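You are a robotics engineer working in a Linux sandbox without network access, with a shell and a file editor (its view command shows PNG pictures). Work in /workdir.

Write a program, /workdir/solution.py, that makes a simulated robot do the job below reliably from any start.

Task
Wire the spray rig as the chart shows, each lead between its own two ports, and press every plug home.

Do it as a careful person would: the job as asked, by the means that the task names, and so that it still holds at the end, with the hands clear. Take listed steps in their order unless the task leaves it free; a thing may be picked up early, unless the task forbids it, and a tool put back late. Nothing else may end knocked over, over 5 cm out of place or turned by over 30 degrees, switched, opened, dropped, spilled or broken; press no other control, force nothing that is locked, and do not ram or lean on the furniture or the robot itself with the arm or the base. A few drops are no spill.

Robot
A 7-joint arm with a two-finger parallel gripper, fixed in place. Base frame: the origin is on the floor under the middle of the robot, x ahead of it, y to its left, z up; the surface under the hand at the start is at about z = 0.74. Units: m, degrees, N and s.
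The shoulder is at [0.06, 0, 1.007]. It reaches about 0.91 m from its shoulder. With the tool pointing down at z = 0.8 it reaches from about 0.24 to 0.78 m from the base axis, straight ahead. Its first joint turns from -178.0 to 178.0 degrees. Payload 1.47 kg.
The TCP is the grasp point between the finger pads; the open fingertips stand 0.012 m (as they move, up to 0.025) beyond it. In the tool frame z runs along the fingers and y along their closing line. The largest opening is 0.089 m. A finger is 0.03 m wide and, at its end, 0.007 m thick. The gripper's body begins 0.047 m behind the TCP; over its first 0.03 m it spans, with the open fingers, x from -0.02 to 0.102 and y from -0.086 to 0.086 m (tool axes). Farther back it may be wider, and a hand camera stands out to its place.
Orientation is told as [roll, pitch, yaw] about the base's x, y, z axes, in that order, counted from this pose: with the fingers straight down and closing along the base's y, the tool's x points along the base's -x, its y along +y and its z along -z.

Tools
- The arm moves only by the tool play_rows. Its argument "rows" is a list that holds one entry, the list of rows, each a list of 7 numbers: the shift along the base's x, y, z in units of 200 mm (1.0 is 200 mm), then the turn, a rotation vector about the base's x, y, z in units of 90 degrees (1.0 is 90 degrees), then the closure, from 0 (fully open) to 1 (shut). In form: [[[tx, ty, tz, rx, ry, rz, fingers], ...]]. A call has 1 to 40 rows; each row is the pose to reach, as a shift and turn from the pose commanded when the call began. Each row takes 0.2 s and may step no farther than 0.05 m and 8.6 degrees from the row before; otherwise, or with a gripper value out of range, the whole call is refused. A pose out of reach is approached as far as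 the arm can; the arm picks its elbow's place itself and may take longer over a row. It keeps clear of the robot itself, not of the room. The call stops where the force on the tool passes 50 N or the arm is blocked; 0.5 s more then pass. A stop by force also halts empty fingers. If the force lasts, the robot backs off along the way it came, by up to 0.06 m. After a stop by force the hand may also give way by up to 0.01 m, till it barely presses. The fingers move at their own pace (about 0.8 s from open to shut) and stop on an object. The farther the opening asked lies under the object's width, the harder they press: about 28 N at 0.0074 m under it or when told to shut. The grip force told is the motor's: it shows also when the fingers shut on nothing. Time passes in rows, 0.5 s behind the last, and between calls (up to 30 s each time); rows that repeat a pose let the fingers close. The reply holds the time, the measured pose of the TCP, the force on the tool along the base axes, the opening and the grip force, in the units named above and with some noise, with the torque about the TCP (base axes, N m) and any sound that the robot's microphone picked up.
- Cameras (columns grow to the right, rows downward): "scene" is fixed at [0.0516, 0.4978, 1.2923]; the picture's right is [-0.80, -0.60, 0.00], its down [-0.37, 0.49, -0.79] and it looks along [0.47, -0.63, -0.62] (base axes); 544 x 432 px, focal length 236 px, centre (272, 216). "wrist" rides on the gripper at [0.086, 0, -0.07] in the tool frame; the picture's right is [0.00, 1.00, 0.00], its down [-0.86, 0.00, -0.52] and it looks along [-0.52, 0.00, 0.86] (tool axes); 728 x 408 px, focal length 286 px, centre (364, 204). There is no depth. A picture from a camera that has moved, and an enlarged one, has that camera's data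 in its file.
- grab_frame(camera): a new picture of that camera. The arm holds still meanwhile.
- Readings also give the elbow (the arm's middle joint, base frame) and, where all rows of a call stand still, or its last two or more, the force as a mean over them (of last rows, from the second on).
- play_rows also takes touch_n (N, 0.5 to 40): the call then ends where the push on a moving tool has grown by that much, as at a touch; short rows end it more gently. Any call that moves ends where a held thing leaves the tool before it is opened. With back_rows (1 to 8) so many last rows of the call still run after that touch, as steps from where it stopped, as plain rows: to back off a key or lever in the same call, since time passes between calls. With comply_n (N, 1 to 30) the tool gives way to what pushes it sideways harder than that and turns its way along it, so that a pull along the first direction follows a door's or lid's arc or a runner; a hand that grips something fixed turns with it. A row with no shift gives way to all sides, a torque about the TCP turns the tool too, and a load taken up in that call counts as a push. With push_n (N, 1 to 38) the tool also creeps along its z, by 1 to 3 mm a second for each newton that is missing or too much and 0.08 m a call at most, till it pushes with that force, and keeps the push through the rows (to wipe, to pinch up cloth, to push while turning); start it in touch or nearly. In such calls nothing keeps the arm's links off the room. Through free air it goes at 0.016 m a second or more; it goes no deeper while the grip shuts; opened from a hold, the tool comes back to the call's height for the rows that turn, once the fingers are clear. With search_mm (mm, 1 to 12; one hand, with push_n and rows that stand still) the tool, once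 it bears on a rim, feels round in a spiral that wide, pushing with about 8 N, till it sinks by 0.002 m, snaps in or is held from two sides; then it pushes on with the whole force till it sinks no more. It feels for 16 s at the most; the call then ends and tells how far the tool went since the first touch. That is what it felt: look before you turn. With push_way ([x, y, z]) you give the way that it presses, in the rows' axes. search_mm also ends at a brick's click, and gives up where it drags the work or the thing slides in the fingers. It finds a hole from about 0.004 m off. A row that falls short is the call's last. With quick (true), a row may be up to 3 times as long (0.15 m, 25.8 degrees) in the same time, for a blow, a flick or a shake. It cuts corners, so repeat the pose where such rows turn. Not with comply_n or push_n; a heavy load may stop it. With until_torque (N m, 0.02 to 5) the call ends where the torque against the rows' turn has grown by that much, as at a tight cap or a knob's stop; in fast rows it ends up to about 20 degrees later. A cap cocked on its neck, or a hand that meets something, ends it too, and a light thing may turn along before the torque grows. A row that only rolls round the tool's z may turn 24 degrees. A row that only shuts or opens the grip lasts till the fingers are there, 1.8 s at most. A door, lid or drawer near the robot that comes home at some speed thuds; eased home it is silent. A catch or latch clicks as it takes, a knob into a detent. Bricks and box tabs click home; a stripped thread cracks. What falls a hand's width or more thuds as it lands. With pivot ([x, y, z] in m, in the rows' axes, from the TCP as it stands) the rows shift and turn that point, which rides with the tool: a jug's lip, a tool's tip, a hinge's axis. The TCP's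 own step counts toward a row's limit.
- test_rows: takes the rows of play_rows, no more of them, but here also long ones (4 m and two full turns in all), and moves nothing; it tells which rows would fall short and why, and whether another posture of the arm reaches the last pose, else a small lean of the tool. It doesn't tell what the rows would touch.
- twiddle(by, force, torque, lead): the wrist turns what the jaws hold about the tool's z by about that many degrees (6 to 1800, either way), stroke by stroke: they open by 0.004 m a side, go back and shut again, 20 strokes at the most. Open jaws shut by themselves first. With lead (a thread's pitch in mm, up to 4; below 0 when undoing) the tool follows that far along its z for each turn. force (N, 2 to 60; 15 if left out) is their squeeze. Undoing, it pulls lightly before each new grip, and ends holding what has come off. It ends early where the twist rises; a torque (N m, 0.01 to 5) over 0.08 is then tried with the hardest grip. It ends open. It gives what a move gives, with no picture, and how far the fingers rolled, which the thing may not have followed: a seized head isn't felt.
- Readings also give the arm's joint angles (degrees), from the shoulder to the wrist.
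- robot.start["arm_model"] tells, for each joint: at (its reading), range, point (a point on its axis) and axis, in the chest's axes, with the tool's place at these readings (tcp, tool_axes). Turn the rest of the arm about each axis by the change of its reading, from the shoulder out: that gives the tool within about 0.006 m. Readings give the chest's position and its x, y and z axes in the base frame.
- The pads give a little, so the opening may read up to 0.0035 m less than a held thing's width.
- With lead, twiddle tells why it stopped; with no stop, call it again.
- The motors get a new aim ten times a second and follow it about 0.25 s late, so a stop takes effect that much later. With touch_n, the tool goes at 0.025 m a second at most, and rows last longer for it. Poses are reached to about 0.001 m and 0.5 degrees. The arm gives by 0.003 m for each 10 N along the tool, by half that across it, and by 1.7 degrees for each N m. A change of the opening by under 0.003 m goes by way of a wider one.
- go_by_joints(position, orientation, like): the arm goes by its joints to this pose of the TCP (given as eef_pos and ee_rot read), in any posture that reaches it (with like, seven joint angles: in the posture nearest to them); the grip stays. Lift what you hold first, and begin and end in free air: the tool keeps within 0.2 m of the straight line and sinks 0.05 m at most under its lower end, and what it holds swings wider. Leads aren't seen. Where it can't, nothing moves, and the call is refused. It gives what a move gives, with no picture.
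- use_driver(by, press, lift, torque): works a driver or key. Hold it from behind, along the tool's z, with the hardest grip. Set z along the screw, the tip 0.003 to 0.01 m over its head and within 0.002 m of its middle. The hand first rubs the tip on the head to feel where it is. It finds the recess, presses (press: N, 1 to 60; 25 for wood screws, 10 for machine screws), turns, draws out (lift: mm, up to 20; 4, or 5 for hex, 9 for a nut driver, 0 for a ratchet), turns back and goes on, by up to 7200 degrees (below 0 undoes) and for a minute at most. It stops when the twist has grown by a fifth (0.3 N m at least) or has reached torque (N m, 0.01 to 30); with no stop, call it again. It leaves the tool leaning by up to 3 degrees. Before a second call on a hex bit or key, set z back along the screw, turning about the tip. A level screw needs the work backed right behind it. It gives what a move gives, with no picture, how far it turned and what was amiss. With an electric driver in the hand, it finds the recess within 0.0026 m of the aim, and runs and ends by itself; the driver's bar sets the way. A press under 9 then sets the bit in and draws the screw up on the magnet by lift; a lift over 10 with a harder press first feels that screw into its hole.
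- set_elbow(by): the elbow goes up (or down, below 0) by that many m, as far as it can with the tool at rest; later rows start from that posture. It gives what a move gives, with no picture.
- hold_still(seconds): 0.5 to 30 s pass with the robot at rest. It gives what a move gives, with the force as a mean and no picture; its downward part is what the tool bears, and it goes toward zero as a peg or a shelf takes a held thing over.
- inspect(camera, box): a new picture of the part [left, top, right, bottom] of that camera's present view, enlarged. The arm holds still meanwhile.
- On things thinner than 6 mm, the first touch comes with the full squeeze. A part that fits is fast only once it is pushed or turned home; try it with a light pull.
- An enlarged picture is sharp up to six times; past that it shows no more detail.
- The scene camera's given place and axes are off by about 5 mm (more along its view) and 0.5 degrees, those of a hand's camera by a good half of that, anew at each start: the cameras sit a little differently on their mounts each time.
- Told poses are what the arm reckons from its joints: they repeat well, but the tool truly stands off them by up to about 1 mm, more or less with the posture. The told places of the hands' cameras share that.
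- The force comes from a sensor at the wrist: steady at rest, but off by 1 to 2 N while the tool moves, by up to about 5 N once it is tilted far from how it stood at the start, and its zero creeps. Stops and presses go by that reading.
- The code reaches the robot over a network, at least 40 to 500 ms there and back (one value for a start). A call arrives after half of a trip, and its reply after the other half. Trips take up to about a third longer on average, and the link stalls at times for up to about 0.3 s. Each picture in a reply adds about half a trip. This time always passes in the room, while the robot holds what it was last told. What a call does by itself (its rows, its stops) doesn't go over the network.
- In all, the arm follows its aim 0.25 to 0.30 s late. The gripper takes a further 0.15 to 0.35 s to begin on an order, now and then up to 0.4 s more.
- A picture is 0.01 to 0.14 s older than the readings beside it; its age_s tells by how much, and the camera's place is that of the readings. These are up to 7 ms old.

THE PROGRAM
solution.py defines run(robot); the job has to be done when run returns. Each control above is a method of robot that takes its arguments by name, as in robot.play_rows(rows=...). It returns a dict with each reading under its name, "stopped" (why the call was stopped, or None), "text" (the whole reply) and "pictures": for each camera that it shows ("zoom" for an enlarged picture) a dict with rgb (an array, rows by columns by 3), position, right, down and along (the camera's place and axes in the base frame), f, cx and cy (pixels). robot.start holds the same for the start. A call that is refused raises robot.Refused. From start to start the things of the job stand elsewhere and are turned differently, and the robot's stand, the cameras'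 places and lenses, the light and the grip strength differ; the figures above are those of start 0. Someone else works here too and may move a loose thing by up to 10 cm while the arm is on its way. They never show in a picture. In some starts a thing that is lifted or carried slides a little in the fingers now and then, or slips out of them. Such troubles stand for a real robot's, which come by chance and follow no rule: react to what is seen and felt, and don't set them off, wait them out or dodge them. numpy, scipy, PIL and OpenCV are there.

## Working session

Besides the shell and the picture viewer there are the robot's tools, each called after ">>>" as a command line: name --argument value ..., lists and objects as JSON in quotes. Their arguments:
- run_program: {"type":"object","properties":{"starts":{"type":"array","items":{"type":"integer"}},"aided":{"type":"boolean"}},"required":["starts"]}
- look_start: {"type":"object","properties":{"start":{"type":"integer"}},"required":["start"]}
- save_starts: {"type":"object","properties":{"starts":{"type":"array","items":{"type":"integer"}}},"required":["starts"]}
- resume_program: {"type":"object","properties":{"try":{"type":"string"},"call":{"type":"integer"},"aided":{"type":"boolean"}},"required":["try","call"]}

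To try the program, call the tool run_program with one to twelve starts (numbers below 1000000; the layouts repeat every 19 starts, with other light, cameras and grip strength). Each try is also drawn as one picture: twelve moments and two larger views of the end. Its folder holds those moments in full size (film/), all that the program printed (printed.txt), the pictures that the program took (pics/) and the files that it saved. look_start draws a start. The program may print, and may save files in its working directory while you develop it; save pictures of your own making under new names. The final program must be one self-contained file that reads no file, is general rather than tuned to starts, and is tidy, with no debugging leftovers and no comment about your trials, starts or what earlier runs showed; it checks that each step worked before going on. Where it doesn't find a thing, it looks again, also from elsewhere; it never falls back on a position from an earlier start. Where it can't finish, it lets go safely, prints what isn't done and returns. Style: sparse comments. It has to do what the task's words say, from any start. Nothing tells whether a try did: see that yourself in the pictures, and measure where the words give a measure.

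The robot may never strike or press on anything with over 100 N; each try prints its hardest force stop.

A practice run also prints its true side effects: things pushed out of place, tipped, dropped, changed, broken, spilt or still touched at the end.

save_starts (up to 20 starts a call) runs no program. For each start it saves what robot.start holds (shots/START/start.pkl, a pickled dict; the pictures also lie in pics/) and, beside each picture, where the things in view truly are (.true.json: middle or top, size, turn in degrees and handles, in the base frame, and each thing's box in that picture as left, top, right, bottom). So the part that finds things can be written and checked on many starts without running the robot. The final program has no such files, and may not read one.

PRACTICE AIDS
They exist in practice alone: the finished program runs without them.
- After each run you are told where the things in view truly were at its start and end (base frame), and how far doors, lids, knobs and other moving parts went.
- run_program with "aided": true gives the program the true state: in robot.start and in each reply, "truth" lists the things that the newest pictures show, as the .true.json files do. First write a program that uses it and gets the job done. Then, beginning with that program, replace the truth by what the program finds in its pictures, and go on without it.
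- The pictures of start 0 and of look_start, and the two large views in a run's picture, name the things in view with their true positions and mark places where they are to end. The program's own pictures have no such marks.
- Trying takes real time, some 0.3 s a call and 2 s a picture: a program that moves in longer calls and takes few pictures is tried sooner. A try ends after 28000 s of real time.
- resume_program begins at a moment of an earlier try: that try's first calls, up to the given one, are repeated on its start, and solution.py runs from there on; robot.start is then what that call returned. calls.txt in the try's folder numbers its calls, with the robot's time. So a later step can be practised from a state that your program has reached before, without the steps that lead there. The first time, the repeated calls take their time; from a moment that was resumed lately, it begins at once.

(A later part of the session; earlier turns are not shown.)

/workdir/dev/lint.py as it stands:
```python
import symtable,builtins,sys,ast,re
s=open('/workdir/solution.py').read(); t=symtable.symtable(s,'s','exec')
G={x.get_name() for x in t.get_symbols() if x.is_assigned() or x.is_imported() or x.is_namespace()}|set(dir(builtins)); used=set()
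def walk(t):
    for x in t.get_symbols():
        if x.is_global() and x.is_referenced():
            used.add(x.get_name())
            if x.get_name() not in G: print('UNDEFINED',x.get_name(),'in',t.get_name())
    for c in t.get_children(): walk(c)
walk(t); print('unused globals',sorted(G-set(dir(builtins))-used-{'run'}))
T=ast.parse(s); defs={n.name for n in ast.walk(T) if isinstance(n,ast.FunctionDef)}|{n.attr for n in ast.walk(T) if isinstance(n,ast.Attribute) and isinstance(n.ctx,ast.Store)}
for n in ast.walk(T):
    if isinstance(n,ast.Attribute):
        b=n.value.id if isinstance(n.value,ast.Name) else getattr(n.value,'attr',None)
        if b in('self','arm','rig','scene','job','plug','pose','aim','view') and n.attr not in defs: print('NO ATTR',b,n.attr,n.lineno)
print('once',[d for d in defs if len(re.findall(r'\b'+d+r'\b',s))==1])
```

>>> run_program --starts '[4009,4010,4011,4012,4013,4014,4015,4016,4017]'

```text
start 4009: the program ran to its end; ended at 850 s after 333 calls; force stops 0; side effects: none; picture: runs/018_start4009/film.png
truly, at the start (base frame, m): red lead middle [0.573, 0.102, 0.743]; red plug middle [0.562, -0.044, 0.747], turned 95.0 degrees; red plug middle [0.608, -0.031, 0.747], turned 105.0 degrees; blue lead middle [0.503, -0.29, 0.744]; blue plug middle [0.45, -0.159, 0.747], turned -68.0 degrees; blue plug middle [0.499, -0.145, 0.747], turned -81.0 degrees; yellow lead middle [0.52, 0.206, 0.743]; yellow plug middle [0.489, 0.067, 0.747], turned -29.0 degrees; yellow plug middle [0.536, 0.064, 0.747], turned 16.0 degrees; green lead middle [0.552, -0.258, 0.744]; green plug middle [0.611, -0.128, 0.747], turned -16.0 degrees; green plug middle [0.649, -0.156, 0.747], turned -21.0 degrees
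truly, at the end (base frame, m): red lead middle [0.597, 0.09, 0.76]; red plug middle [0.666, -0.076, 0.772], turned -18.0 degrees; red plug middle [0.666, 0.21, 0.772], turned -89.0 degrees; blue lead middle [0.536, -0.021, 0.752]; blue plug middle [0.666, 0.09, 0.772], turned -151.0 degrees; blue plug middle [0.666, -0.124, 0.772], turned -106.0 degrees; yellow lead middle [0.542, -0.157, 0.755]; yellow plug middle [0.666, -0.29, 0.772], turned 26.0 degrees; yellow plug middle [0.666, -0.028, 0.772], turned 45.0 degrees; green lead middle [0.539, -0.294, 0.751]; green plug middle [0.666, -0.172, 0.772], turned 64.0 degrees; green plug middle [0.666, -0.41, 0.772], turned 84.0 degrees; wiring chart middle [0.879, -0.083, 0.918], turned -91.0 degrees
All plugs are home.

start 4010: the program ran to its end; ended at 663 s after 277 calls; force stops 0; side effects: none; picture: runs/018_start4010/film.png
truly, at the start (base frame, m): red lead middle [0.54, 0.214, 0.744]; red plug middle [0.576, 0.079, 0.747], turned 59.0 degrees; red plug middle [0.622, 0.093, 0.747], turned 93.0 degrees; blue lead middle [0.408, -0.232, 0.743]; blue plug middle [0.432, -0.091, 0.747], turned 171.0 degrees; blue plug middle [0.478, -0.107, 0.747], turned 168.0 degrees; yellow lead middle [0.456, 0.253, 0.744]; yellow plug middle [0.435, 0.107, 0.747], turned 164.0 degrees; yellow plug middle [0.483, 0.118, 0.747], turned -138.0 degrees; green lead middle [0.617, -0.256, 0.743]; green plug middle [0.619, -0.113, 0.747], turned -54.0 degrees; green plug middle [0.666, -0.122, 0.747], turned -32.0 degrees
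truly, at the end (base frame, m): red lead middle [0.575, 0.082, 0.764]; red plug middle [0.666, -0.026, 0.772], turned 126.0 degrees; red plug middle [0.666, 0.259, 0.772], turned 93.0 degrees; blue lead middle [0.54, 0.022, 0.753]; blue plug middle [0.666, 0.14, 0.772], turned 145.0 degrees; blue plug middle [0.666, -0.074, 0.772], turned 86.0 degrees; yellow lead middle [0.6, -0.045, 0.768]; yellow plug middle [0.666, -0.239, 0.772], turned 86.0 degrees; yellow plug middle [0.666, 0.022, 0.772], turned -144.0 degrees; green lead middle [0.538, -0.241, 0.752]; green plug middle [0.666, -0.122, 0.772], turned -155.0 degrees; green plug middle [0.666, -0.36, 0.772], turned 44.0 degrees; wiring chart middle [0.868, -0.068, 0.918], turned -89.0 degrees
All plugs are home.

start 4011: the program ran to its end; ended at 678 s after 265 calls; force stops 0; side effects: none; picture: runs/018_start4011/film.png
truly, at the start (base frame, m): red lead middle [0.643, 0.118, 0.743]; red plug middle [0.594, -0.016, 0.747], turned -28.0 degrees; red plug middle [0.641, -0.025, 0.747], turned -39.0 degrees; blue lead middle [0.576, -0.262, 0.744]; blue plug middle [0.476, -0.156, 0.747], turned 59.0 degrees; blue plug middle [0.519, -0.134, 0.747], turned 51.0 degrees; yellow lead middle [0.493, 0.232, 0.743]; yellow plug middle [0.55, 0.101, 0.747], turned 7.0 degrees; yellow plug middle [0.59, 0.127, 0.747], turned 52.0 degrees; green lead middle [0.618, -0.266, 0.745]; green plug middle [0.587, -0.123, 0.747], turned -80.0 degrees; green plug middle [0.638, -0.132, 0.747], turned -59.0 degrees
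truly, at the end (base frame, m): red lead middle [0.642, 0.085, 0.757]; red plug middle [0.716, -0.076, 0.772], turned 62.0 degrees; red plug middle [0.716, 0.21, 0.772], turned -27.0 degrees; blue lead middle [0.6, -0.057, 0.754]; blue plug middle [0.716, 0.09, 0.772], turned -2.0 degrees; blue plug middle [0.716, -0.124, 0.772], turned -28.0 degrees; yellow lead middle [0.592, -0.156, 0.755]; yellow plug middle [0.716, -0.29, 0.772], turned 89.0 degrees; yellow plug middle [0.716, -0.028, 0.772], turned 68.0 degrees; green lead middle [0.608, -0.268, 0.752]; green plug middle [0.716, -0.172, 0.772], turned 90.0 degrees; green plug middle [0.716, -0.41, 0.772], turned 85.0 degrees; wiring chart middle [0.924, -0.065, 0.918], turned -91.0 degrees
All plugs are home.

start 4012: the program ran to its end; ended at 682 s after 315 calls; force stops 0; side effects: none; picture: runs/018_start4012/film.png
truly, at the start (base frame, m): red lead middle [0.561, 0.066, 0.743]; red plug middle [0.58, -0.076, 0.747], turned 0.0 degrees; red plug middle [0.626, -0.062, 0.747], turned -11.0 degrees; blue lead middle [0.469, -0.378, 0.743]; blue plug middle [0.446, -0.237, 0.747], turned -170.0 degrees; blue plug middle [0.494, -0.237, 0.747], turned -173.0 degrees; yellow lead middle [0.451, 0.096, 0.743]; yellow plug middle [0.437, -0.046, 0.747], turned -22.0 degrees; yellow plug middle [0.485, -0.043, 0.747], turned 23.0 degrees; green lead middle [0.636, -0.455, 0.743]; green plug middle [0.614, -0.314, 0.747], turned -45.0 degrees; green plug middle [0.662, -0.314, 0.747], turned -22.0 degrees
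truly, at the end (base frame, m): red lead middle [0.548, -0.018, 0.753]; red plug middle [0.666, -0.176, 0.772], turned 52.0 degrees; red plug middle [0.666, 0.11, 0.772], turned -61.0 degrees; blue lead middle [0.536, -0.121, 0.752]; blue plug middle [0.666, -0.01, 0.772], turned -4.0 degrees; blue plug middle [0.666, -0.224, 0.772], turned -73.0 degrees; yellow lead middle [0.542, -0.258, 0.754]; yellow plug middle [0.666, -0.39, 0.772], turned 89.0 degrees; yellow plug middle [0.666, -0.128, 0.772], turned -84.0 degrees; green lead middle [0.539, -0.391, 0.752]; green plug middle [0.666, -0.272, 0.772], turned 11.0 degrees; green plug middle [0.666, -0.51, 0.772], turned -89.0 degrees; wiring chart middle [0.884, -0.273, 0.918], turned -90.0 degrees
All plugs are home.

start 4013: the program ran to its end; ended at 651 s after 276 calls; force stops 0; side effects: none; picture: runs/018_start4013/film.png
truly, at the start (base frame, m): red lead middle [0.552, 0.073, 0.743]; red plug middle [0.547, -0.07, 0.747], turned -90.0 degrees; red plug middle [0.594, -0.06, 0.747], turned -95.0 degrees; blue lead middle [0.434, -0.23, 0.743]; blue plug middle [0.4, -0.092, 0.747], turned -166.0 degrees; blue plug middle [0.448, -0.088, 0.747], turned -169.0 degrees; yellow lead middle [0.541, 0.199, 0.743]; yellow plug middle [0.488, 0.067, 0.747], turned -38.0 degrees; yellow plug middle [0.535, 0.057, 0.747], turned 114.0 degrees; green lead middle [0.631, -0.313, 0.743]; green plug middle [0.591, -0.183, 0.747], turned 118.0 degrees; green plug middle [0.637, -0.167, 0.747], turned 92.0 degrees
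truly, at the end (base frame, m): red lead middle [0.543, 0.059, 0.753]; red plug middle [0.666, -0.076, 0.772], turned 175.0 degrees; red plug middle [0.666, 0.21, 0.772], turned -27.0 degrees; blue lead middle [0.542, -0.038, 0.754]; blue plug middle [0.666, 0.09, 0.772], turned -71.0 degrees; blue plug middle [0.666, -0.124, 0.772], turned 72.0 degrees; yellow lead middle [0.556, -0.121, 0.755]; yellow plug middle [0.666, -0.29, 0.772], turned 62.0 degrees; yellow plug middle [0.666, -0.028, 0.772], turned -46.0 degrees; green lead middle [0.539, -0.283, 0.752]; green plug middle [0.666, -0.172, 0.772], turned 85.0 degrees; green plug middle [0.666, -0.41, 0.772], turned 122.0 degrees; wiring chart middle [0.867, -0.113, 0.918], turned -91.0 degrees
All plugs are home.

start 4014: the program ran to its end; ended at 664 s after 257 calls; force stops 0; side effects: none; picture: runs/018_start4014/film.png
truly, at the start (base frame, m): red lead middle [0.58, 0.019, 0.743]; red plug middle [0.536, -0.117, 0.747], turned -26.0 degrees; red plug middle [0.584, -0.124, 0.747], turned -36.0 degrees; blue lead middle [0.47, -0.349, 0.743]; blue plug middle [0.438, -0.21, 0.747], turned -167.0 degrees; blue plug middle [0.486, -0.207, 0.747], turned -170.0 degrees; yellow lead middle [0.419, 0.101, 0.743]; yellow plug middle [0.481, -0.027, 0.747], turned 9.0 degrees; yellow plug middle [0.52, 0.001, 0.747], turned 55.0 degrees; green lead middle [0.589, -0.336, 0.743]; green plug middle [0.562, -0.196, 0.747], turned -42.0 degrees; green plug middle [0.61, -0.195, 0.747], turned -20.0 degrees
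truly, at the end (base frame, m): red lead middle [0.592, 0.035, 0.758]; red plug middle [0.666, -0.126, 0.772], turned 98.0 degrees; red plug middle [0.666, 0.16, 0.772], turned 77.0 degrees; blue lead middle [0.535, -0.071, 0.753]; blue plug middle [0.666, 0.04, 0.772], turned 120.0 degrees; blue plug middle [0.666, -0.174, 0.772], turned -132.0 degrees; yellow lead middle [0.542, -0.208, 0.755]; yellow plug middle [0.666, -0.34, 0.772], turned 88.0 degrees; yellow plug middle [0.666, -0.078, 0.772], turned 76.0 degrees; green lead middle [0.596, -0.363, 0.76]; green plug middle [0.666, -0.222, 0.772], turned -84.0 degrees; green plug middle [0.666, -0.46, 0.772], turned -88.0 degrees; wiring chart middle [0.874, -0.152, 0.918], turned -91.0 degrees
All plugs are home.

start 4015: the program ran to its end; ended at 846 s after 330 calls; force stops 0; side effects: none; picture: runs/018_start4015/film.png
truly, at the start (base frame, m): red lead middle [0.58, 0.056, 0.743]; red plug middle [0.606, -0.088, 0.747], turned -171.0 degrees; red plug middle [0.647, -0.065, 0.747], turned -151.0 degrees; blue lead middle [0.507, -0.295, 0.743]; blue plug middle [0.486, -0.153, 0.747], turned -171.0 degrees; blue plug middle [0.534, -0.154, 0.747], turned -174.0 degrees; yellow lead middle [0.527, 0.132, 0.743]; yellow plug middle [0.462, 0.005, 0.747], turned -88.0 degrees; yellow plug middle [0.508, -0.009, 0.748], turned -108.0 degrees; green lead middle [0.651, -0.33, 0.743]; green plug middle [0.605, -0.205, 0.747], turned 134.0 degrees; green plug middle [0.648, -0.183, 0.747], turned 98.0 degrees
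truly, at the end (base frame, m): red lead middle [0.55, -0.003, 0.754]; red plug middle [0.666, -0.126, 0.772], turned -177.0 degrees; red plug middle [0.666, 0.16, 0.772], turned -175.0 degrees; blue lead middle [0.544, -0.099, 0.753]; blue plug middle [0.666, 0.04, 0.772], turned -169.0 degrees; blue plug middle [0.666, -0.174, 0.772], turned 82.0 degrees; yellow lead middle [0.558, -0.167, 0.759]; yellow plug middle [0.666, -0.34, 0.772], turned 89.0 degrees; yellow plug middle [0.666, -0.078, 0.772], turned -101.0 degrees; green lead middle [0.54, -0.329, 0.752]; green plug middle [0.666, -0.222, 0.772], turned 73.0 degrees; green plug middle [0.666, -0.46, 0.772], turned 47.0 degrees; wiring chart middle [0.875, -0.132, 0.918], turned -92.0 degrees
Trying again: the green lead cannot be taken hold of.
All plugs are home.

start 4016: the program ran to its end; ended at 704 s after 301 calls; force stops 0; side effects: none; picture: runs/018_start4016/film.png
truly, at the start (base frame, m): red lead middle [0.625, 0.125, 0.744]; red plug middle [0.635, 0.013, 0.751], turned -8.0 degrees; red plug middle [0.7, 0.021, 0.753], turned -163.0 degrees; blue lead middle [0.521, -0.337, 0.743]; blue plug middle [0.471, -0.203, 0.747], turned 146.0 degrees; blue plug middle [0.518, -0.196, 0.747], turned 128.0 degrees; yellow lead middle [0.604, 0.017, 0.743]; yellow plug middle [0.56, -0.111, 0.747], turned 44.0 degrees; yellow plug middle [0.605, -0.129, 0.747], turned 32.0 degrees; green lead middle [0.582, -0.338, 0.744]; green plug middle [0.616, -0.198, 0.747], turned 73.0 degrees; green plug middle [0.657, -0.219, 0.747], turned -158.0 degrees
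truly, at the end (base frame, m): red lead middle [0.565, 0.052, 0.753]; red plug middle [0.666, -0.076, 0.772], turned 16.0 degrees; red plug middle [0.666, 0.21, 0.772], turned -24.0 degrees; blue lead middle [0.535, -0.02, 0.754]; blue plug middle [0.666, 0.09, 0.772], turned 140.0 degrees; blue plug middle [0.666, -0.124, 0.772], turned -38.0 degrees; yellow lead middle [0.543, -0.165, 0.752]; yellow plug middle [0.666, -0.29, 0.772], turned 81.0 degrees; yellow plug middle [0.666, -0.028, 0.772], turned 163.0 degrees; green lead middle [0.539, -0.294, 0.752]; green plug middle [0.666, -0.172, 0.772], turned 131.0 degrees; green plug middle [0.666, -0.41, 0.772], turned -49.0 degrees; wiring chart middle [0.869, -0.155, 0.918], turned -91.0 degrees
All plugs are home.

start 4017: the program ran to its end; ended at 695 s after 301 calls; force stops 0; side effects: none; picture: runs/018_start4017/film.png
truly, at the start (base frame, m): red lead middle [0.571, 0.025, 0.743]; red plug middle [0.51, -0.106, 0.747], turned 63.0 degrees; red plug middle [0.557, -0.113, 0.747], turned 74.0 degrees; blue lead middle [0.492, -0.433, 0.744]; blue plug middle [0.463, -0.293, 0.747], turned -96.0 degrees; blue plug middle [0.511, -0.293, 0.747], turned -109.0 degrees; yellow lead middle [0.447, 0.118, 0.743]; yellow plug middle [0.488, -0.019, 0.747], turned 0.0 degrees; yellow plug middle [0.531, 0.003, 0.747], turned -179.0 degrees; green lead middle [0.556, -0.401, 0.744]; green plug middle [0.554, -0.268, 0.747], turned -40.0 degrees; green plug middle [0.601, -0.258, 0.747], turned 86.0 degrees; wiring chart middle [0.876, -0.015, 0.918], turned -89.0 degrees
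truly, at the end (base frame, m): red lead middle [0.611, 0.089, 0.758]; red plug middle [0.666, -0.076, 0.772], turned -36.0 degrees; red plug middle [0.666, 0.21, 0.772], turned -24.0 degrees; blue lead middle [0.558, -0.072, 0.759]; blue plug middle [0.665, 0.089, 0.772], turned -162.0 degrees; blue plug middle [0.666, -0.124, 0.772], turned 170.0 degrees; yellow lead middle [0.549, -0.131, 0.754]; yellow plug middle [0.666, -0.29, 0.772], turned -78.0 degrees; yellow plug middle [0.666, -0.028, 0.772], turned -63.0 degrees; green lead middle [0.55, -0.255, 0.752]; green plug middle [0.666, -0.172, 0.772], turned -66.0 degrees; green plug middle [0.666, -0.41, 0.772], turned -61.0 degrees; wiring chart middle [0.876, -0.015, 0.918], turned -89.0 degrees
All plugs are home.
```

```bash
cd /workdir/runs/018_start4017; ls; ls pics | tail -24; cat printed.txt | tail; grep -n -i 'snap\|search\|pop' calls.txt | cut -c1-260 | head -40; head -5 calls.txt | cut -c1-300
```

```text
calls.txt
film
film.png
pics
printed.txt
solution.py
315_zoom.json
315_zoom.png
325_zoom.json
325_zoom.png
328_zoom.json
328_zoom.png
338_wrist.json
338_wrist.png
339_zoom.json
339_zoom.png
340_zoom.json
340_zoom.png
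341_zoom.json
341_zoom.png
342_zoom.json
342_zoom.png
343_zoom.json
343_zoom.png
344_zoom.json
344_zoom.png
345_zoom.json
345_zoom.png
346_zoom.json
346_zoom.png
All plugs are home.
1 0.1 s grab_frame
2 7.0 s go_by_joints
3 8.2 s play_rows
4 8.4 s grab_frame
5 11.7 s play_rows
```

View /workdir/runs/018_start4017/film.png

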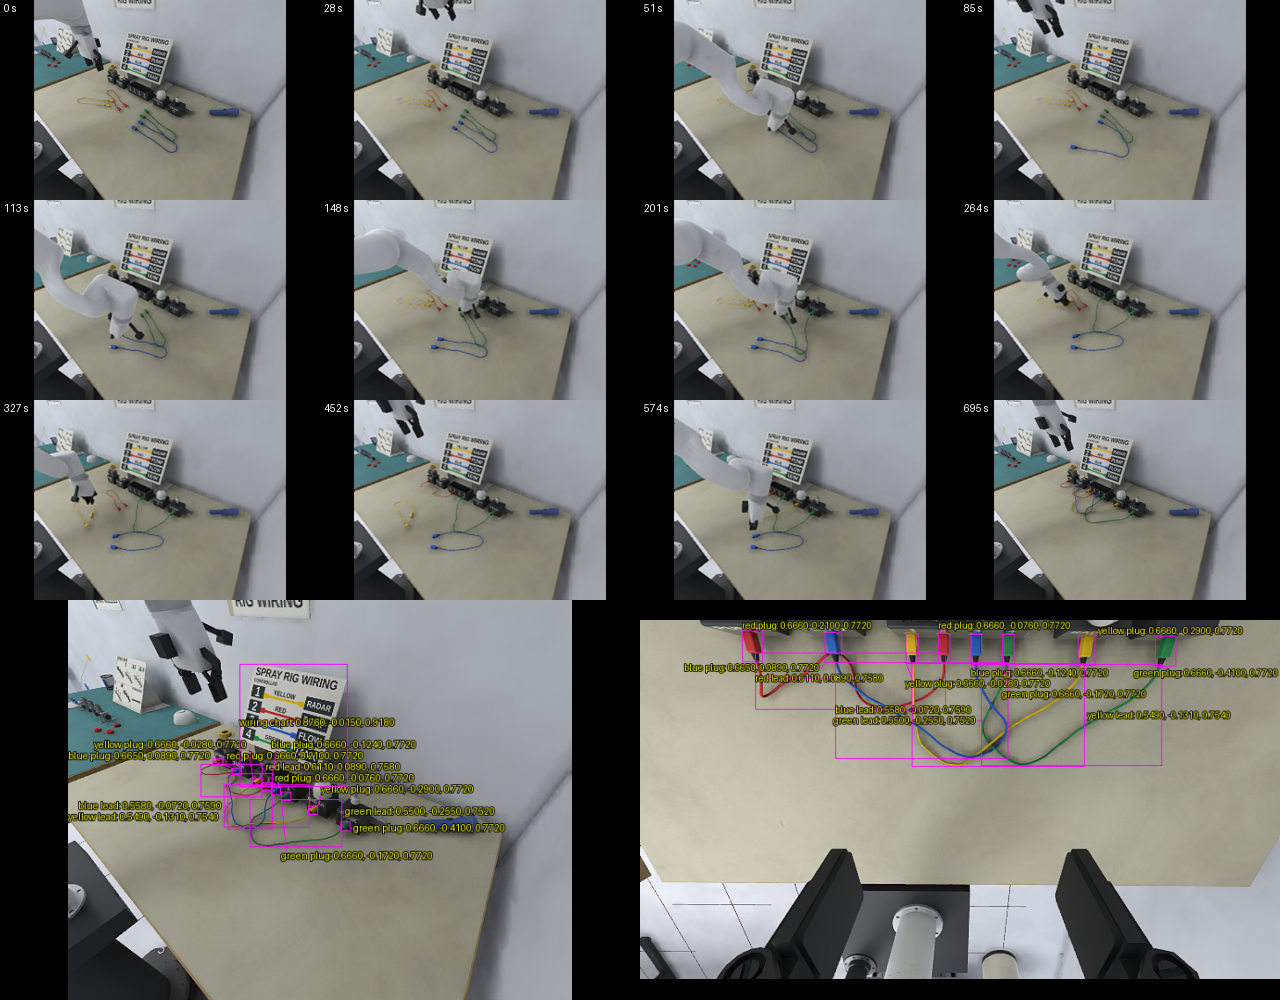

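```bash
cd /workdir/runs/018_start4017; ls pics/*.png | tail -22 | tr '\n' ' '; sed -n '235,301p' calls.txt | tr '\n' ';'; python3 - <<'EOF'
from PIL import Image
import glob
fs=sorted(glob.glob('pics/*.png'))
sel=[f for f in fs if int(f[5:8]) in (339,340,341)]+fs[-15:-9]
ims=[Image.open(f).convert('RGB').resize((546,306)) for f in sel]
o=Image.new('RGB',(546*3,306*3))
for i,m in enumerate(ims): o.paste(m,(546*(i%3),306*(i//3)))
o.save('/tmp/m.png'); print(sel)
EOF
```

```text
pics/266_zoom.png pics/273_zoom.png pics/277_zoom.png pics/286_zoom.png pics/287_zoom.png pics/290_zoom.png pics/298_zoom.png pics/301_zoom.png pics/311_zoom.png pics/312_zoom.png pics/315_zoom.png pics/325_zoom.png pics/328_zoom.png pics/338_wrist.png pics/339_zoom.png pics/340_zoom.png pics/341_zoom.png pics/342_zoom.png pics/343_zoom.png pics/344_zoom.png pics/345_zoom.png pics/346_zoom.png 235 544.7 s play_rows;236 544.8 s inspect;237 546.9 s play_rows;238 550.8 s play_rows;239 552.5 s play_rows;240 556.1 s play_rows;241 560.3 s play_rows;242 561.3 s play_rows;243 565.3 s go_by_joints;244 567.1 s play_rows;245 567.3 s inspect;246 567.9 s inspect;247 568.5 s test_rows;248 571.6 s play_rows;249 571.7 s inspect;250 573.5 s play_rows;251 576.8 s play_rows;252 580.1 s play_rows;253 581.2 s play_rows;254 582.9 s play_rows;255 584.6 s play_rows;256 584.7 s inspect;257 585.2 s test_rows;258 601.2 s play_rows;259 601.4 s inspect;260 603.5 s play_rows;261 607.5 s play_rows;262 609.2 s play_rows;263 612.9 s play_rows;264 616.6 s play_rows;265 617.5 s play_rows;266 621.7 s go_by_joints;267 622.9 s play_rows;268 623.1 s inspect;269 623.6 s inspect;270 624.2 s test_rows;271 627.5 s play_rows;272 627.6 s inspect;273 629.3 s play_rows;274 632.5 s play_rows;275 633.6 s play_rows;276 634.7 s play_rows;277 638.1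 s play_rows;278 639.2 s play_rows;279 641.0 s play_rows;280 642.7 s play_rows;281 642.9 s inspect;282 643.4 s test_rows;283 668.5 s play_rows;284 668.7 s inspect;285 670.7 s play_rows;286 674.9 s play_rows;287 676.5 s play_rows;288 680.2 s play_rows;289 683.9 s play_rows;290 684.8 s play_rows;291 689.2 s go_by_joints;292 691.0 s play_rows;293 691.2 s grab_frame;294 691.4 s inspect;295 691.8 s inspect;296 692.2 s inspect;297 692.7 s inspect;298 693.1 s inspect;299 693.5 s inspect;300 694.0 s inspect;301 694.4 s inspect;['pics/339_zoom.png', 'pics/340_zoom.png', 'pics/341_zoom.png', 'pics/301_zoom.png', 'pics/311_zoom.png', 'pics/312_zoom.png', 'pics/315_zoom.png', 'pics/325_zoom.png', 'pics/328_zoom.png']
```

View /tmp/m.png

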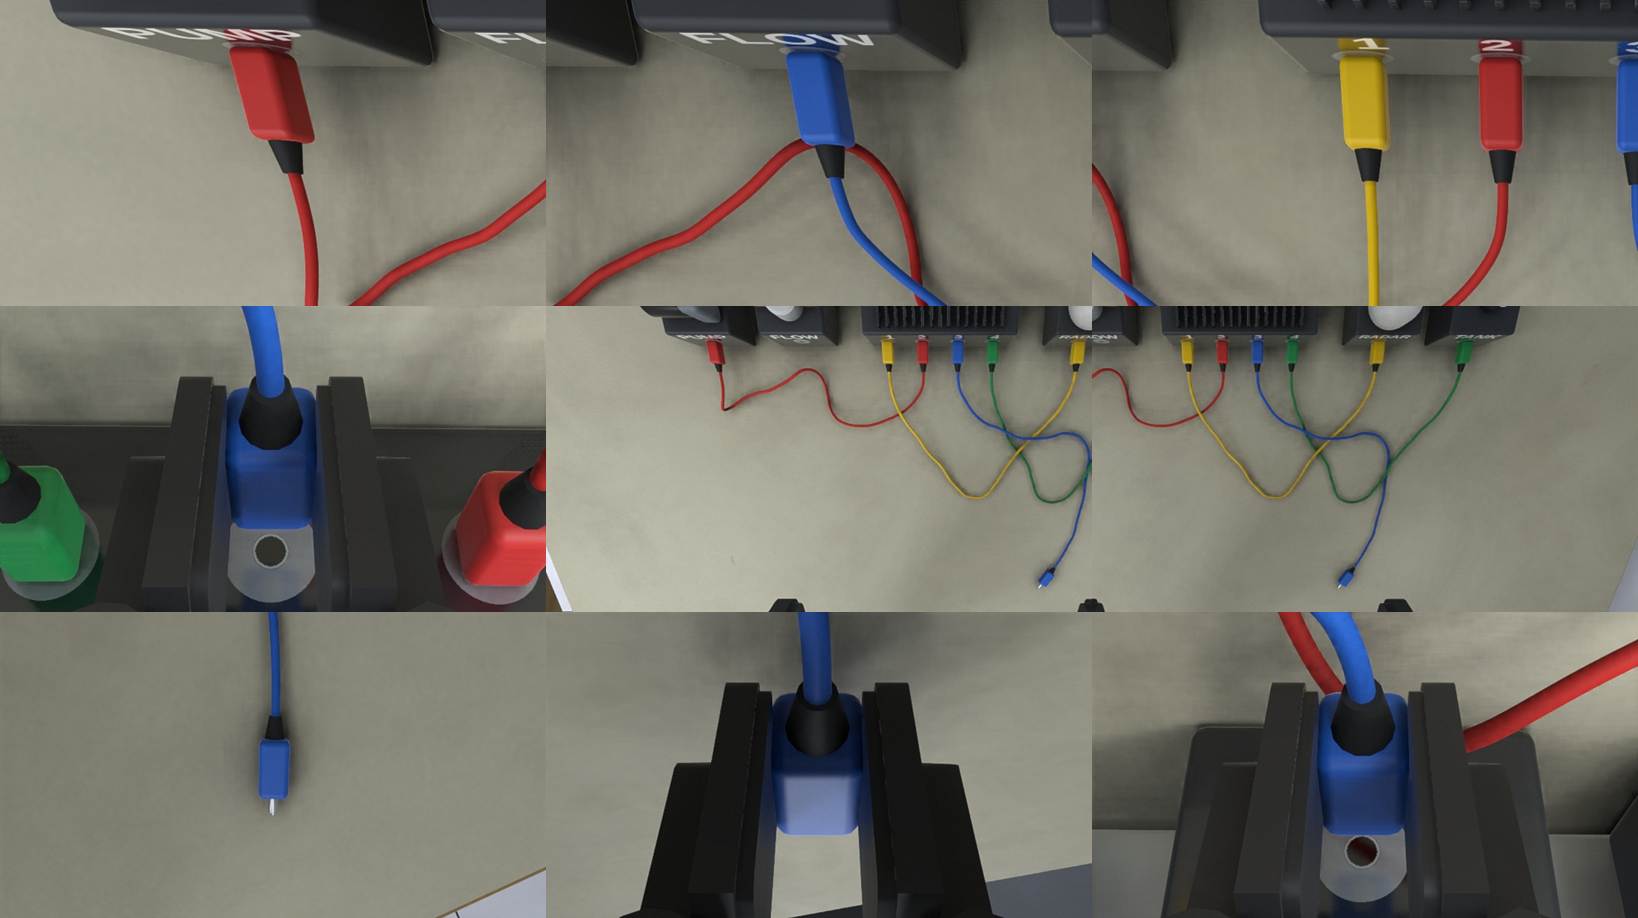

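```bash
cd /workdir; cp solution.py dev/final_018.py; cat > solution.py <<'EOF'
def run(robot):
    print(robot.start["text"])
    r = robot.grab_frame(camera="scene")
    for t in r["truth"]:
        if 'plug' in str(t): print(t)
EOF
```

```text
(no output)
```

>>> resume_program --try "018_start4017" --call 286 --aided true

```text
start 4017: the program ran to its end; ended at 675 s after 1 calls; force stops 0; side effects: wr blue lead a is still touched; picture: runs/019_start4017/film.png
truly, at the start (base frame, m): red lead middle [0.571, 0.025, 0.743]; red plug middle [0.51, -0.106, 0.747], turned 63.0 degrees; red plug middle [0.557, -0.113, 0.747], turned 74.0 degrees; blue lead middle [0.492, -0.433, 0.744]; blue plug middle [0.463, -0.293, 0.747], turned -96.0 degrees; blue plug middle [0.511, -0.293, 0.747], turned -109.0 degrees; yellow lead middle [0.447, 0.118, 0.743]; yellow plug middle [0.488, -0.019, 0.747], turned 0.0 degrees; yellow plug middle [0.531, 0.003, 0.747], turned -179.0 degrees; green lead middle [0.556, -0.401, 0.744]; green plug middle [0.554, -0.268, 0.747], turned -40.0 degrees; green plug middle [0.601, -0.258, 0.747], turned 86.0 degrees; wiring chart middle [0.876, -0.015, 0.918], turned -89.0 degrees
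truly, at the end (base frame, m): red lead middle [0.611, 0.089, 0.758]; red plug middle [0.666, -0.076, 0.772], turned -34.0 degrees; red plug middle [0.666, 0.21, 0.772], turned -24.0 degrees; blue lead middle [0.558, -0.072, 0.759]; blue plug middle [0.666, 0.09, 0.772], turned -177.0 degrees; blue plug middle [0.666, -0.124, 0.772], turned 170.0 degrees; yellow lead middle [0.549, -0.131, 0.754]; yellow plug middle [0.666, -0.29, 0.772], turned -78.0 degrees; yellow plug middle [0.666, -0.028, 0.772], turned -63.0 degrees; green lead middle [0.55, -0.254, 0.752]; green plug middle [0.666, -0.172, 0.772], turned -67.0 degrees; green plug middle [0.666, -0.41, 0.772], turned -61.0 degrees; wiring chart middle [0.876, -0.015, 0.918], turned -89.0 degrees; insulating tape middle [0.88, 0.46, 0.749], turned -90.0 degrees
time: 674.9
eef_pos: [0.654, 0.0911, 0.7956]
ee_rot: [0.2, -19.2, 0.1]
wrist_force: [-1.2, 0.6, -0.5]
moment: [-0.11, 0.08, -0.03]
gripper_width: 0.0147
finger_force: 27.9
joint angles: [45.3, 35.8, -36.3, 113.2, 41.5, 22.6, 161.1]
elbow: [0.227, 0.1248, 1.22]
joints allow a turn about the tool's z of: [30.0, -360.0]
chest position: [0.0001, -0.0001, 1.0069]
chest axes: [[1.0, 0.0, 0.0], [0.0, 1.0, 0.0], [0.0, 0.0, 1.0]]
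heard: snap
stopped in row 17: the force on the tool changed by as much as was asked; the commanded pose now lies on the row's line, as far along as the tool got
{'name': 'red plug', 'centre': [0.666, -0.076, 0.772], 'size': [0.015, 0.015, 0.048], 'yaw': -34.0, 'tilt': 89, 'foot_top_z': [0.764, 0.78]}
{'name': 'red plug', 'centre': [0.666, 0.21, 0.772], 'size': [0.015, 0.015, 0.048], 'yaw': -24.0, 'tilt': 89, 'foot_top_z': [0.764, 0.78]}
{'name': 'blue plug', 'centre': [0.666, 0.09, 0.772], 'size': [0.015, 0.015, 0.048], 'yaw': -177.0, 'tilt': 89, 'foot_top_z': [0.764, 0.781]}
{'name': 'blue plug', 'centre': [0.666, -0.124, 0.772], 'size': [0.015, 0.015, 0.048], 'yaw': 170.0, 'tilt': 90, 'foot_top_z': [0.764, 0.78]}
{'name': 'yellow plug', 'centre': [0.666, -0.29, 0.772], 'size': [0.015, 0.015, 0.048], 'yaw': -78.0, 'tilt': 90, 'foot_top_z': [0.764, 0.78]}
{'name': 'yellow plug', 'centre': [0.666, -0.028, 0.772], 'size': [0.015, 0.015, 0.048], 'yaw': -63.0, 'tilt': 90, 'foot_top_z': [0.764, 0.78]}
{'name': 'green plug', 'centre': [0.666, -0.172, 0.772], 'size': [0.015, 0.015, 0.048], 'yaw': -67.0, 'tilt': 90, 'foot_top_z': [0.764, 0.78]}
{'name': 'green plug', 'centre': [0.666, -0.41, 0.772], 'size': [0.015, 0.015, 0.048], 'yaw': -61.0, 'tilt': 90, 'foot_top_z': [0.764, 0.78]}
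```

>>> resume_program --try "018_start4017" --call 287 --aided true

```text
start 4017: the program ran to its end; ended at 677 s after 1 calls; force stops 0; side effects: wr red lead is still touched; picture: runs/020_start4017/film.png
truly, at the start (base frame, m): red lead middle [0.571, 0.025, 0.743]; red plug middle [0.51, -0.106, 0.747], turned 63.0 degrees; red plug middle [0.557, -0.113, 0.747], turned 74.0 degrees; blue lead middle [0.492, -0.433, 0.744]; blue plug middle [0.463, -0.293, 0.747], turned -96.0 degrees; blue plug middle [0.511, -0.293, 0.747], turned -109.0 degrees; yellow lead middle [0.447, 0.118, 0.743]; yellow plug middle [0.488, -0.019, 0.747], turned 0.0 degrees; yellow plug middle [0.531, 0.003, 0.747], turned -179.0 degrees; green lead middle [0.556, -0.401, 0.744]; green plug middle [0.554, -0.268, 0.747], turned -40.0 degrees; green plug middle [0.601, -0.258, 0.747], turned 86.0 degrees; wiring chart middle [0.876, -0.015, 0.918], turned -89.0 degrees
truly, at the end (base frame, m): red lead middle [0.611, 0.089, 0.758]; red plug middle [0.666, -0.076, 0.772], turned -35.0 degrees; red plug middle [0.666, 0.21, 0.772], turned -24.0 degrees; blue lead middle [0.558, -0.072, 0.759]; blue plug middle [0.665, 0.089, 0.772], turned -162.0 degrees; blue plug middle [0.666, -0.124, 0.772], turned 170.0 degrees; yellow lead middle [0.549, -0.131, 0.754]; yellow plug middle [0.666, -0.29, 0.772], turned -78.0 degrees; yellow plug middle [0.666, -0.028, 0.772], turned -63.0 degrees; green lead middle [0.55, -0.255, 0.752]; green plug middle [0.666, -0.172, 0.772], turned -66.0 degrees; green plug middle [0.666, -0.41, 0.772], turned -61.0 degrees; wiring chart middle [0.876, -0.015, 0.918], turned -89.0 degrees; insulating tape middle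 [0.88, 0.46, 0.749], turned -90.0 degrees
time: 676.5
eef_pos: [0.6547, 0.0908, 0.7963]
ee_rot: [0.2, -19.2, 0.1]
wrist_force: [0.3, 0.7, 0.1]
mean force: [-0.03, 0.7, -0.13]
moment: [-0.1, 0.04, -0.02]
gripper_width: 0.0241
finger_force: 0.0
joint angles: [45.3, 35.9, -36.4, 113.0, 41.4, 22.7, 161.1]
elbow: [0.2271, 0.1241, 1.22]
joints allow a turn about the tool's z of: [30.0, -360.0]
chest position: [0.0001, -0.0001, 1.0069]
chest axes: [[1.0, 0.0, 0.0], [0.0, 1.0, 0.0], [0.0, 0.0, 1.0]]
{'name': 'red plug', 'centre': [0.666, -0.076, 0.772], 'size': [0.015, 0.015, 0.048], 'yaw': -35.0, 'tilt': 90, 'foot_top_z': [0.764, 0.78]}
{'name': 'red plug', 'centre': [0.666, 0.21, 0.772], 'size': [0.015, 0.015, 0.048], 'yaw': -24.0, 'tilt': 89, 'foot_top_z': [0.764, 0.78]}
{'name': 'blue plug', 'centre': [0.665, 0.089, 0.772], 'size': [0.015, 0.015, 0.048], 'yaw': -162.0, 'tilt': 89, 'foot_top_z': [0.764, 0.78]}
{'name': 'blue plug', 'centre': [0.666, -0.124, 0.772], 'size': [0.015, 0.015, 0.048], 'yaw': 170.0, 'tilt': 90, 'foot_top_z': [0.764, 0.78]}
{'name': 'yellow plug', 'centre': [0.666, -0.29, 0.772], 'size': [0.015, 0.015, 0.048], 'yaw': -78.0, 'tilt': 90, 'foot_top_z': [0.764, 0.78]}
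{'name': 'yellow plug', 'centre': [0.666, -0.028, 0.772], 'size': [0.015, 0.015, 0.048], 'yaw': -63.0, 'tilt': 90, 'foot_top_z': [0.764, 0.78]}
{'name': 'green plug', 'centre': [0.666, -0.172, 0.772], 'size': [0.015, 0.015, 0.048], 'yaw': -66.0, 'tilt': 90, 'foot_top_z': [0.764, 0.78]}
{'name': 'green plug', 'centre': [0.666, -0.41, 0.772], 'size': [0.015, 0.015, 0.048], 'yaw': -61.0, 'tilt': 90, 'foot_top_z': [0.764, 0.78]}
```

>>> resume_program --try "018_start4017" --call 288 --aided true

```text
start 4017: the program ran to its end; ended at 681 s after 1 calls; force stops 0; side effects: none; picture: runs/021_start4017/film.png
truly, at the start (base frame, m): red lead middle [0.571, 0.025, 0.743]; red plug middle [0.51, -0.106, 0.747], turned 63.0 degrees; red plug middle [0.557, -0.113, 0.747], turned 74.0 degrees; blue lead middle [0.492, -0.433, 0.744]; blue plug middle [0.463, -0.293, 0.747], turned -96.0 degrees; blue plug middle [0.511, -0.293, 0.747], turned -109.0 degrees; yellow lead middle [0.447, 0.118, 0.743]; yellow plug middle [0.488, -0.019, 0.747], turned 0.0 degrees; yellow plug middle [0.531, 0.003, 0.747], turned -179.0 degrees; green lead middle [0.556, -0.401, 0.744]; green plug middle [0.554, -0.268, 0.747], turned -40.0 degrees; green plug middle [0.601, -0.258, 0.747], turned 86.0 degrees; wiring chart middle [0.876, -0.015, 0.918], turned -89.0 degrees
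truly, at the end (base frame, m): red lead middle [0.611, 0.089, 0.758]; red plug middle [0.666, -0.076, 0.772], turned -36.0 degrees; red plug middle [0.666, 0.21, 0.772], turned -24.0 degrees; blue lead middle [0.558, -0.072, 0.759]; blue plug middle [0.665, 0.089, 0.772], turned -162.0 degrees; blue plug middle [0.666, -0.124, 0.772], turned 170.0 degrees; yellow lead middle [0.549, -0.131, 0.754]; yellow plug middle [0.666, -0.29, 0.772], turned -78.0 degrees; yellow plug middle [0.666, -0.028, 0.772], turned -63.0 degrees; green lead middle [0.55, -0.255, 0.752]; green plug middle [0.666, -0.172, 0.772], turned -66.0 degrees; green plug middle [0.666, -0.41, 0.772], turned -61.0 degrees; wiring chart middle [0.876, -0.015, 0.918], turned -89.0 degrees
time: 680.2
eef_pos: [0.6351, 0.0906, 0.8534]
ee_rot: [0.2, -19.2, 0.1]
wrist_force: [0.2, 0.7, 0.2]
mean force: [0.27, 0.72, 0.11]
moment: [-0.1, 0.03, -0.04]
gripper_width: 0.0241
finger_force: 0.0
joint angles: [54.0, 27.1, -45.7, 117.8, 33.3, 27.0, 166.8]
elbow: [0.1881, 0.1121, 1.251]
joints allow a turn about the tool's z of: [30.0, -360.0]
chest position: [0.0001, -0.0001, 1.0069]
chest axes: [[1.0, 0.0, 0.0], [0.0, 1.0, 0.0], [0.0, 0.0, 1.0]]
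{'name': 'red plug', 'centre': [0.666, -0.076, 0.772], 'size': [0.015, 0.015, 0.048], 'yaw': -36.0, 'tilt': 90, 'foot_top_z': [0.764, 0.78]}
{'name': 'red plug', 'centre': [0.666, 0.21, 0.772], 'size': [0.015, 0.015, 0.048], 'yaw': -24.0, 'tilt': 89, 'foot_top_z': [0.764, 0.78]}
{'name': 'blue plug', 'centre': [0.665, 0.089, 0.772], 'size': [0.015, 0.015, 0.048], 'yaw': -162.0, 'tilt': 89, 'foot_top_z': [0.764, 0.78]}
{'name': 'blue plug', 'centre': [0.666, -0.124, 0.772], 'size': [0.015, 0.015, 0.048], 'yaw': 170.0, 'tilt': 90, 'foot_top_z': [0.764, 0.78]}
{'name': 'yellow plug', 'centre': [0.666, -0.29, 0.772], 'size': [0.015, 0.015, 0.048], 'yaw': -78.0, 'tilt': 90, 'foot_top_z': [0.764, 0.78]}
{'name': 'yellow plug', 'centre': [0.666, -0.028, 0.772], 'size': [0.015, 0.015, 0.048], 'yaw': -63.0, 'tilt': 90, 'foot_top_z': [0.764, 0.78]}
{'name': 'green plug', 'centre': [0.666, -0.172, 0.772], 'size': [0.015, 0.015, 0.048], 'yaw': -66.0, 'tilt': 90, 'foot_top_z': [0.764, 0.78]}
{'name': 'green plug', 'centre': [0.666, -0.41, 0.772], 'size': [0.015, 0.015, 0.048], 'yaw': -61.0, 'tilt': 90, 'foot_top_z': [0.764, 0.78]}
```

```bash
cd /workdir; cp dev/final_018.py solution.py; python3 dev/lint.py; wc -l solution.py
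```

```text
unused globals []
once ['run']
1282 solution.py
```

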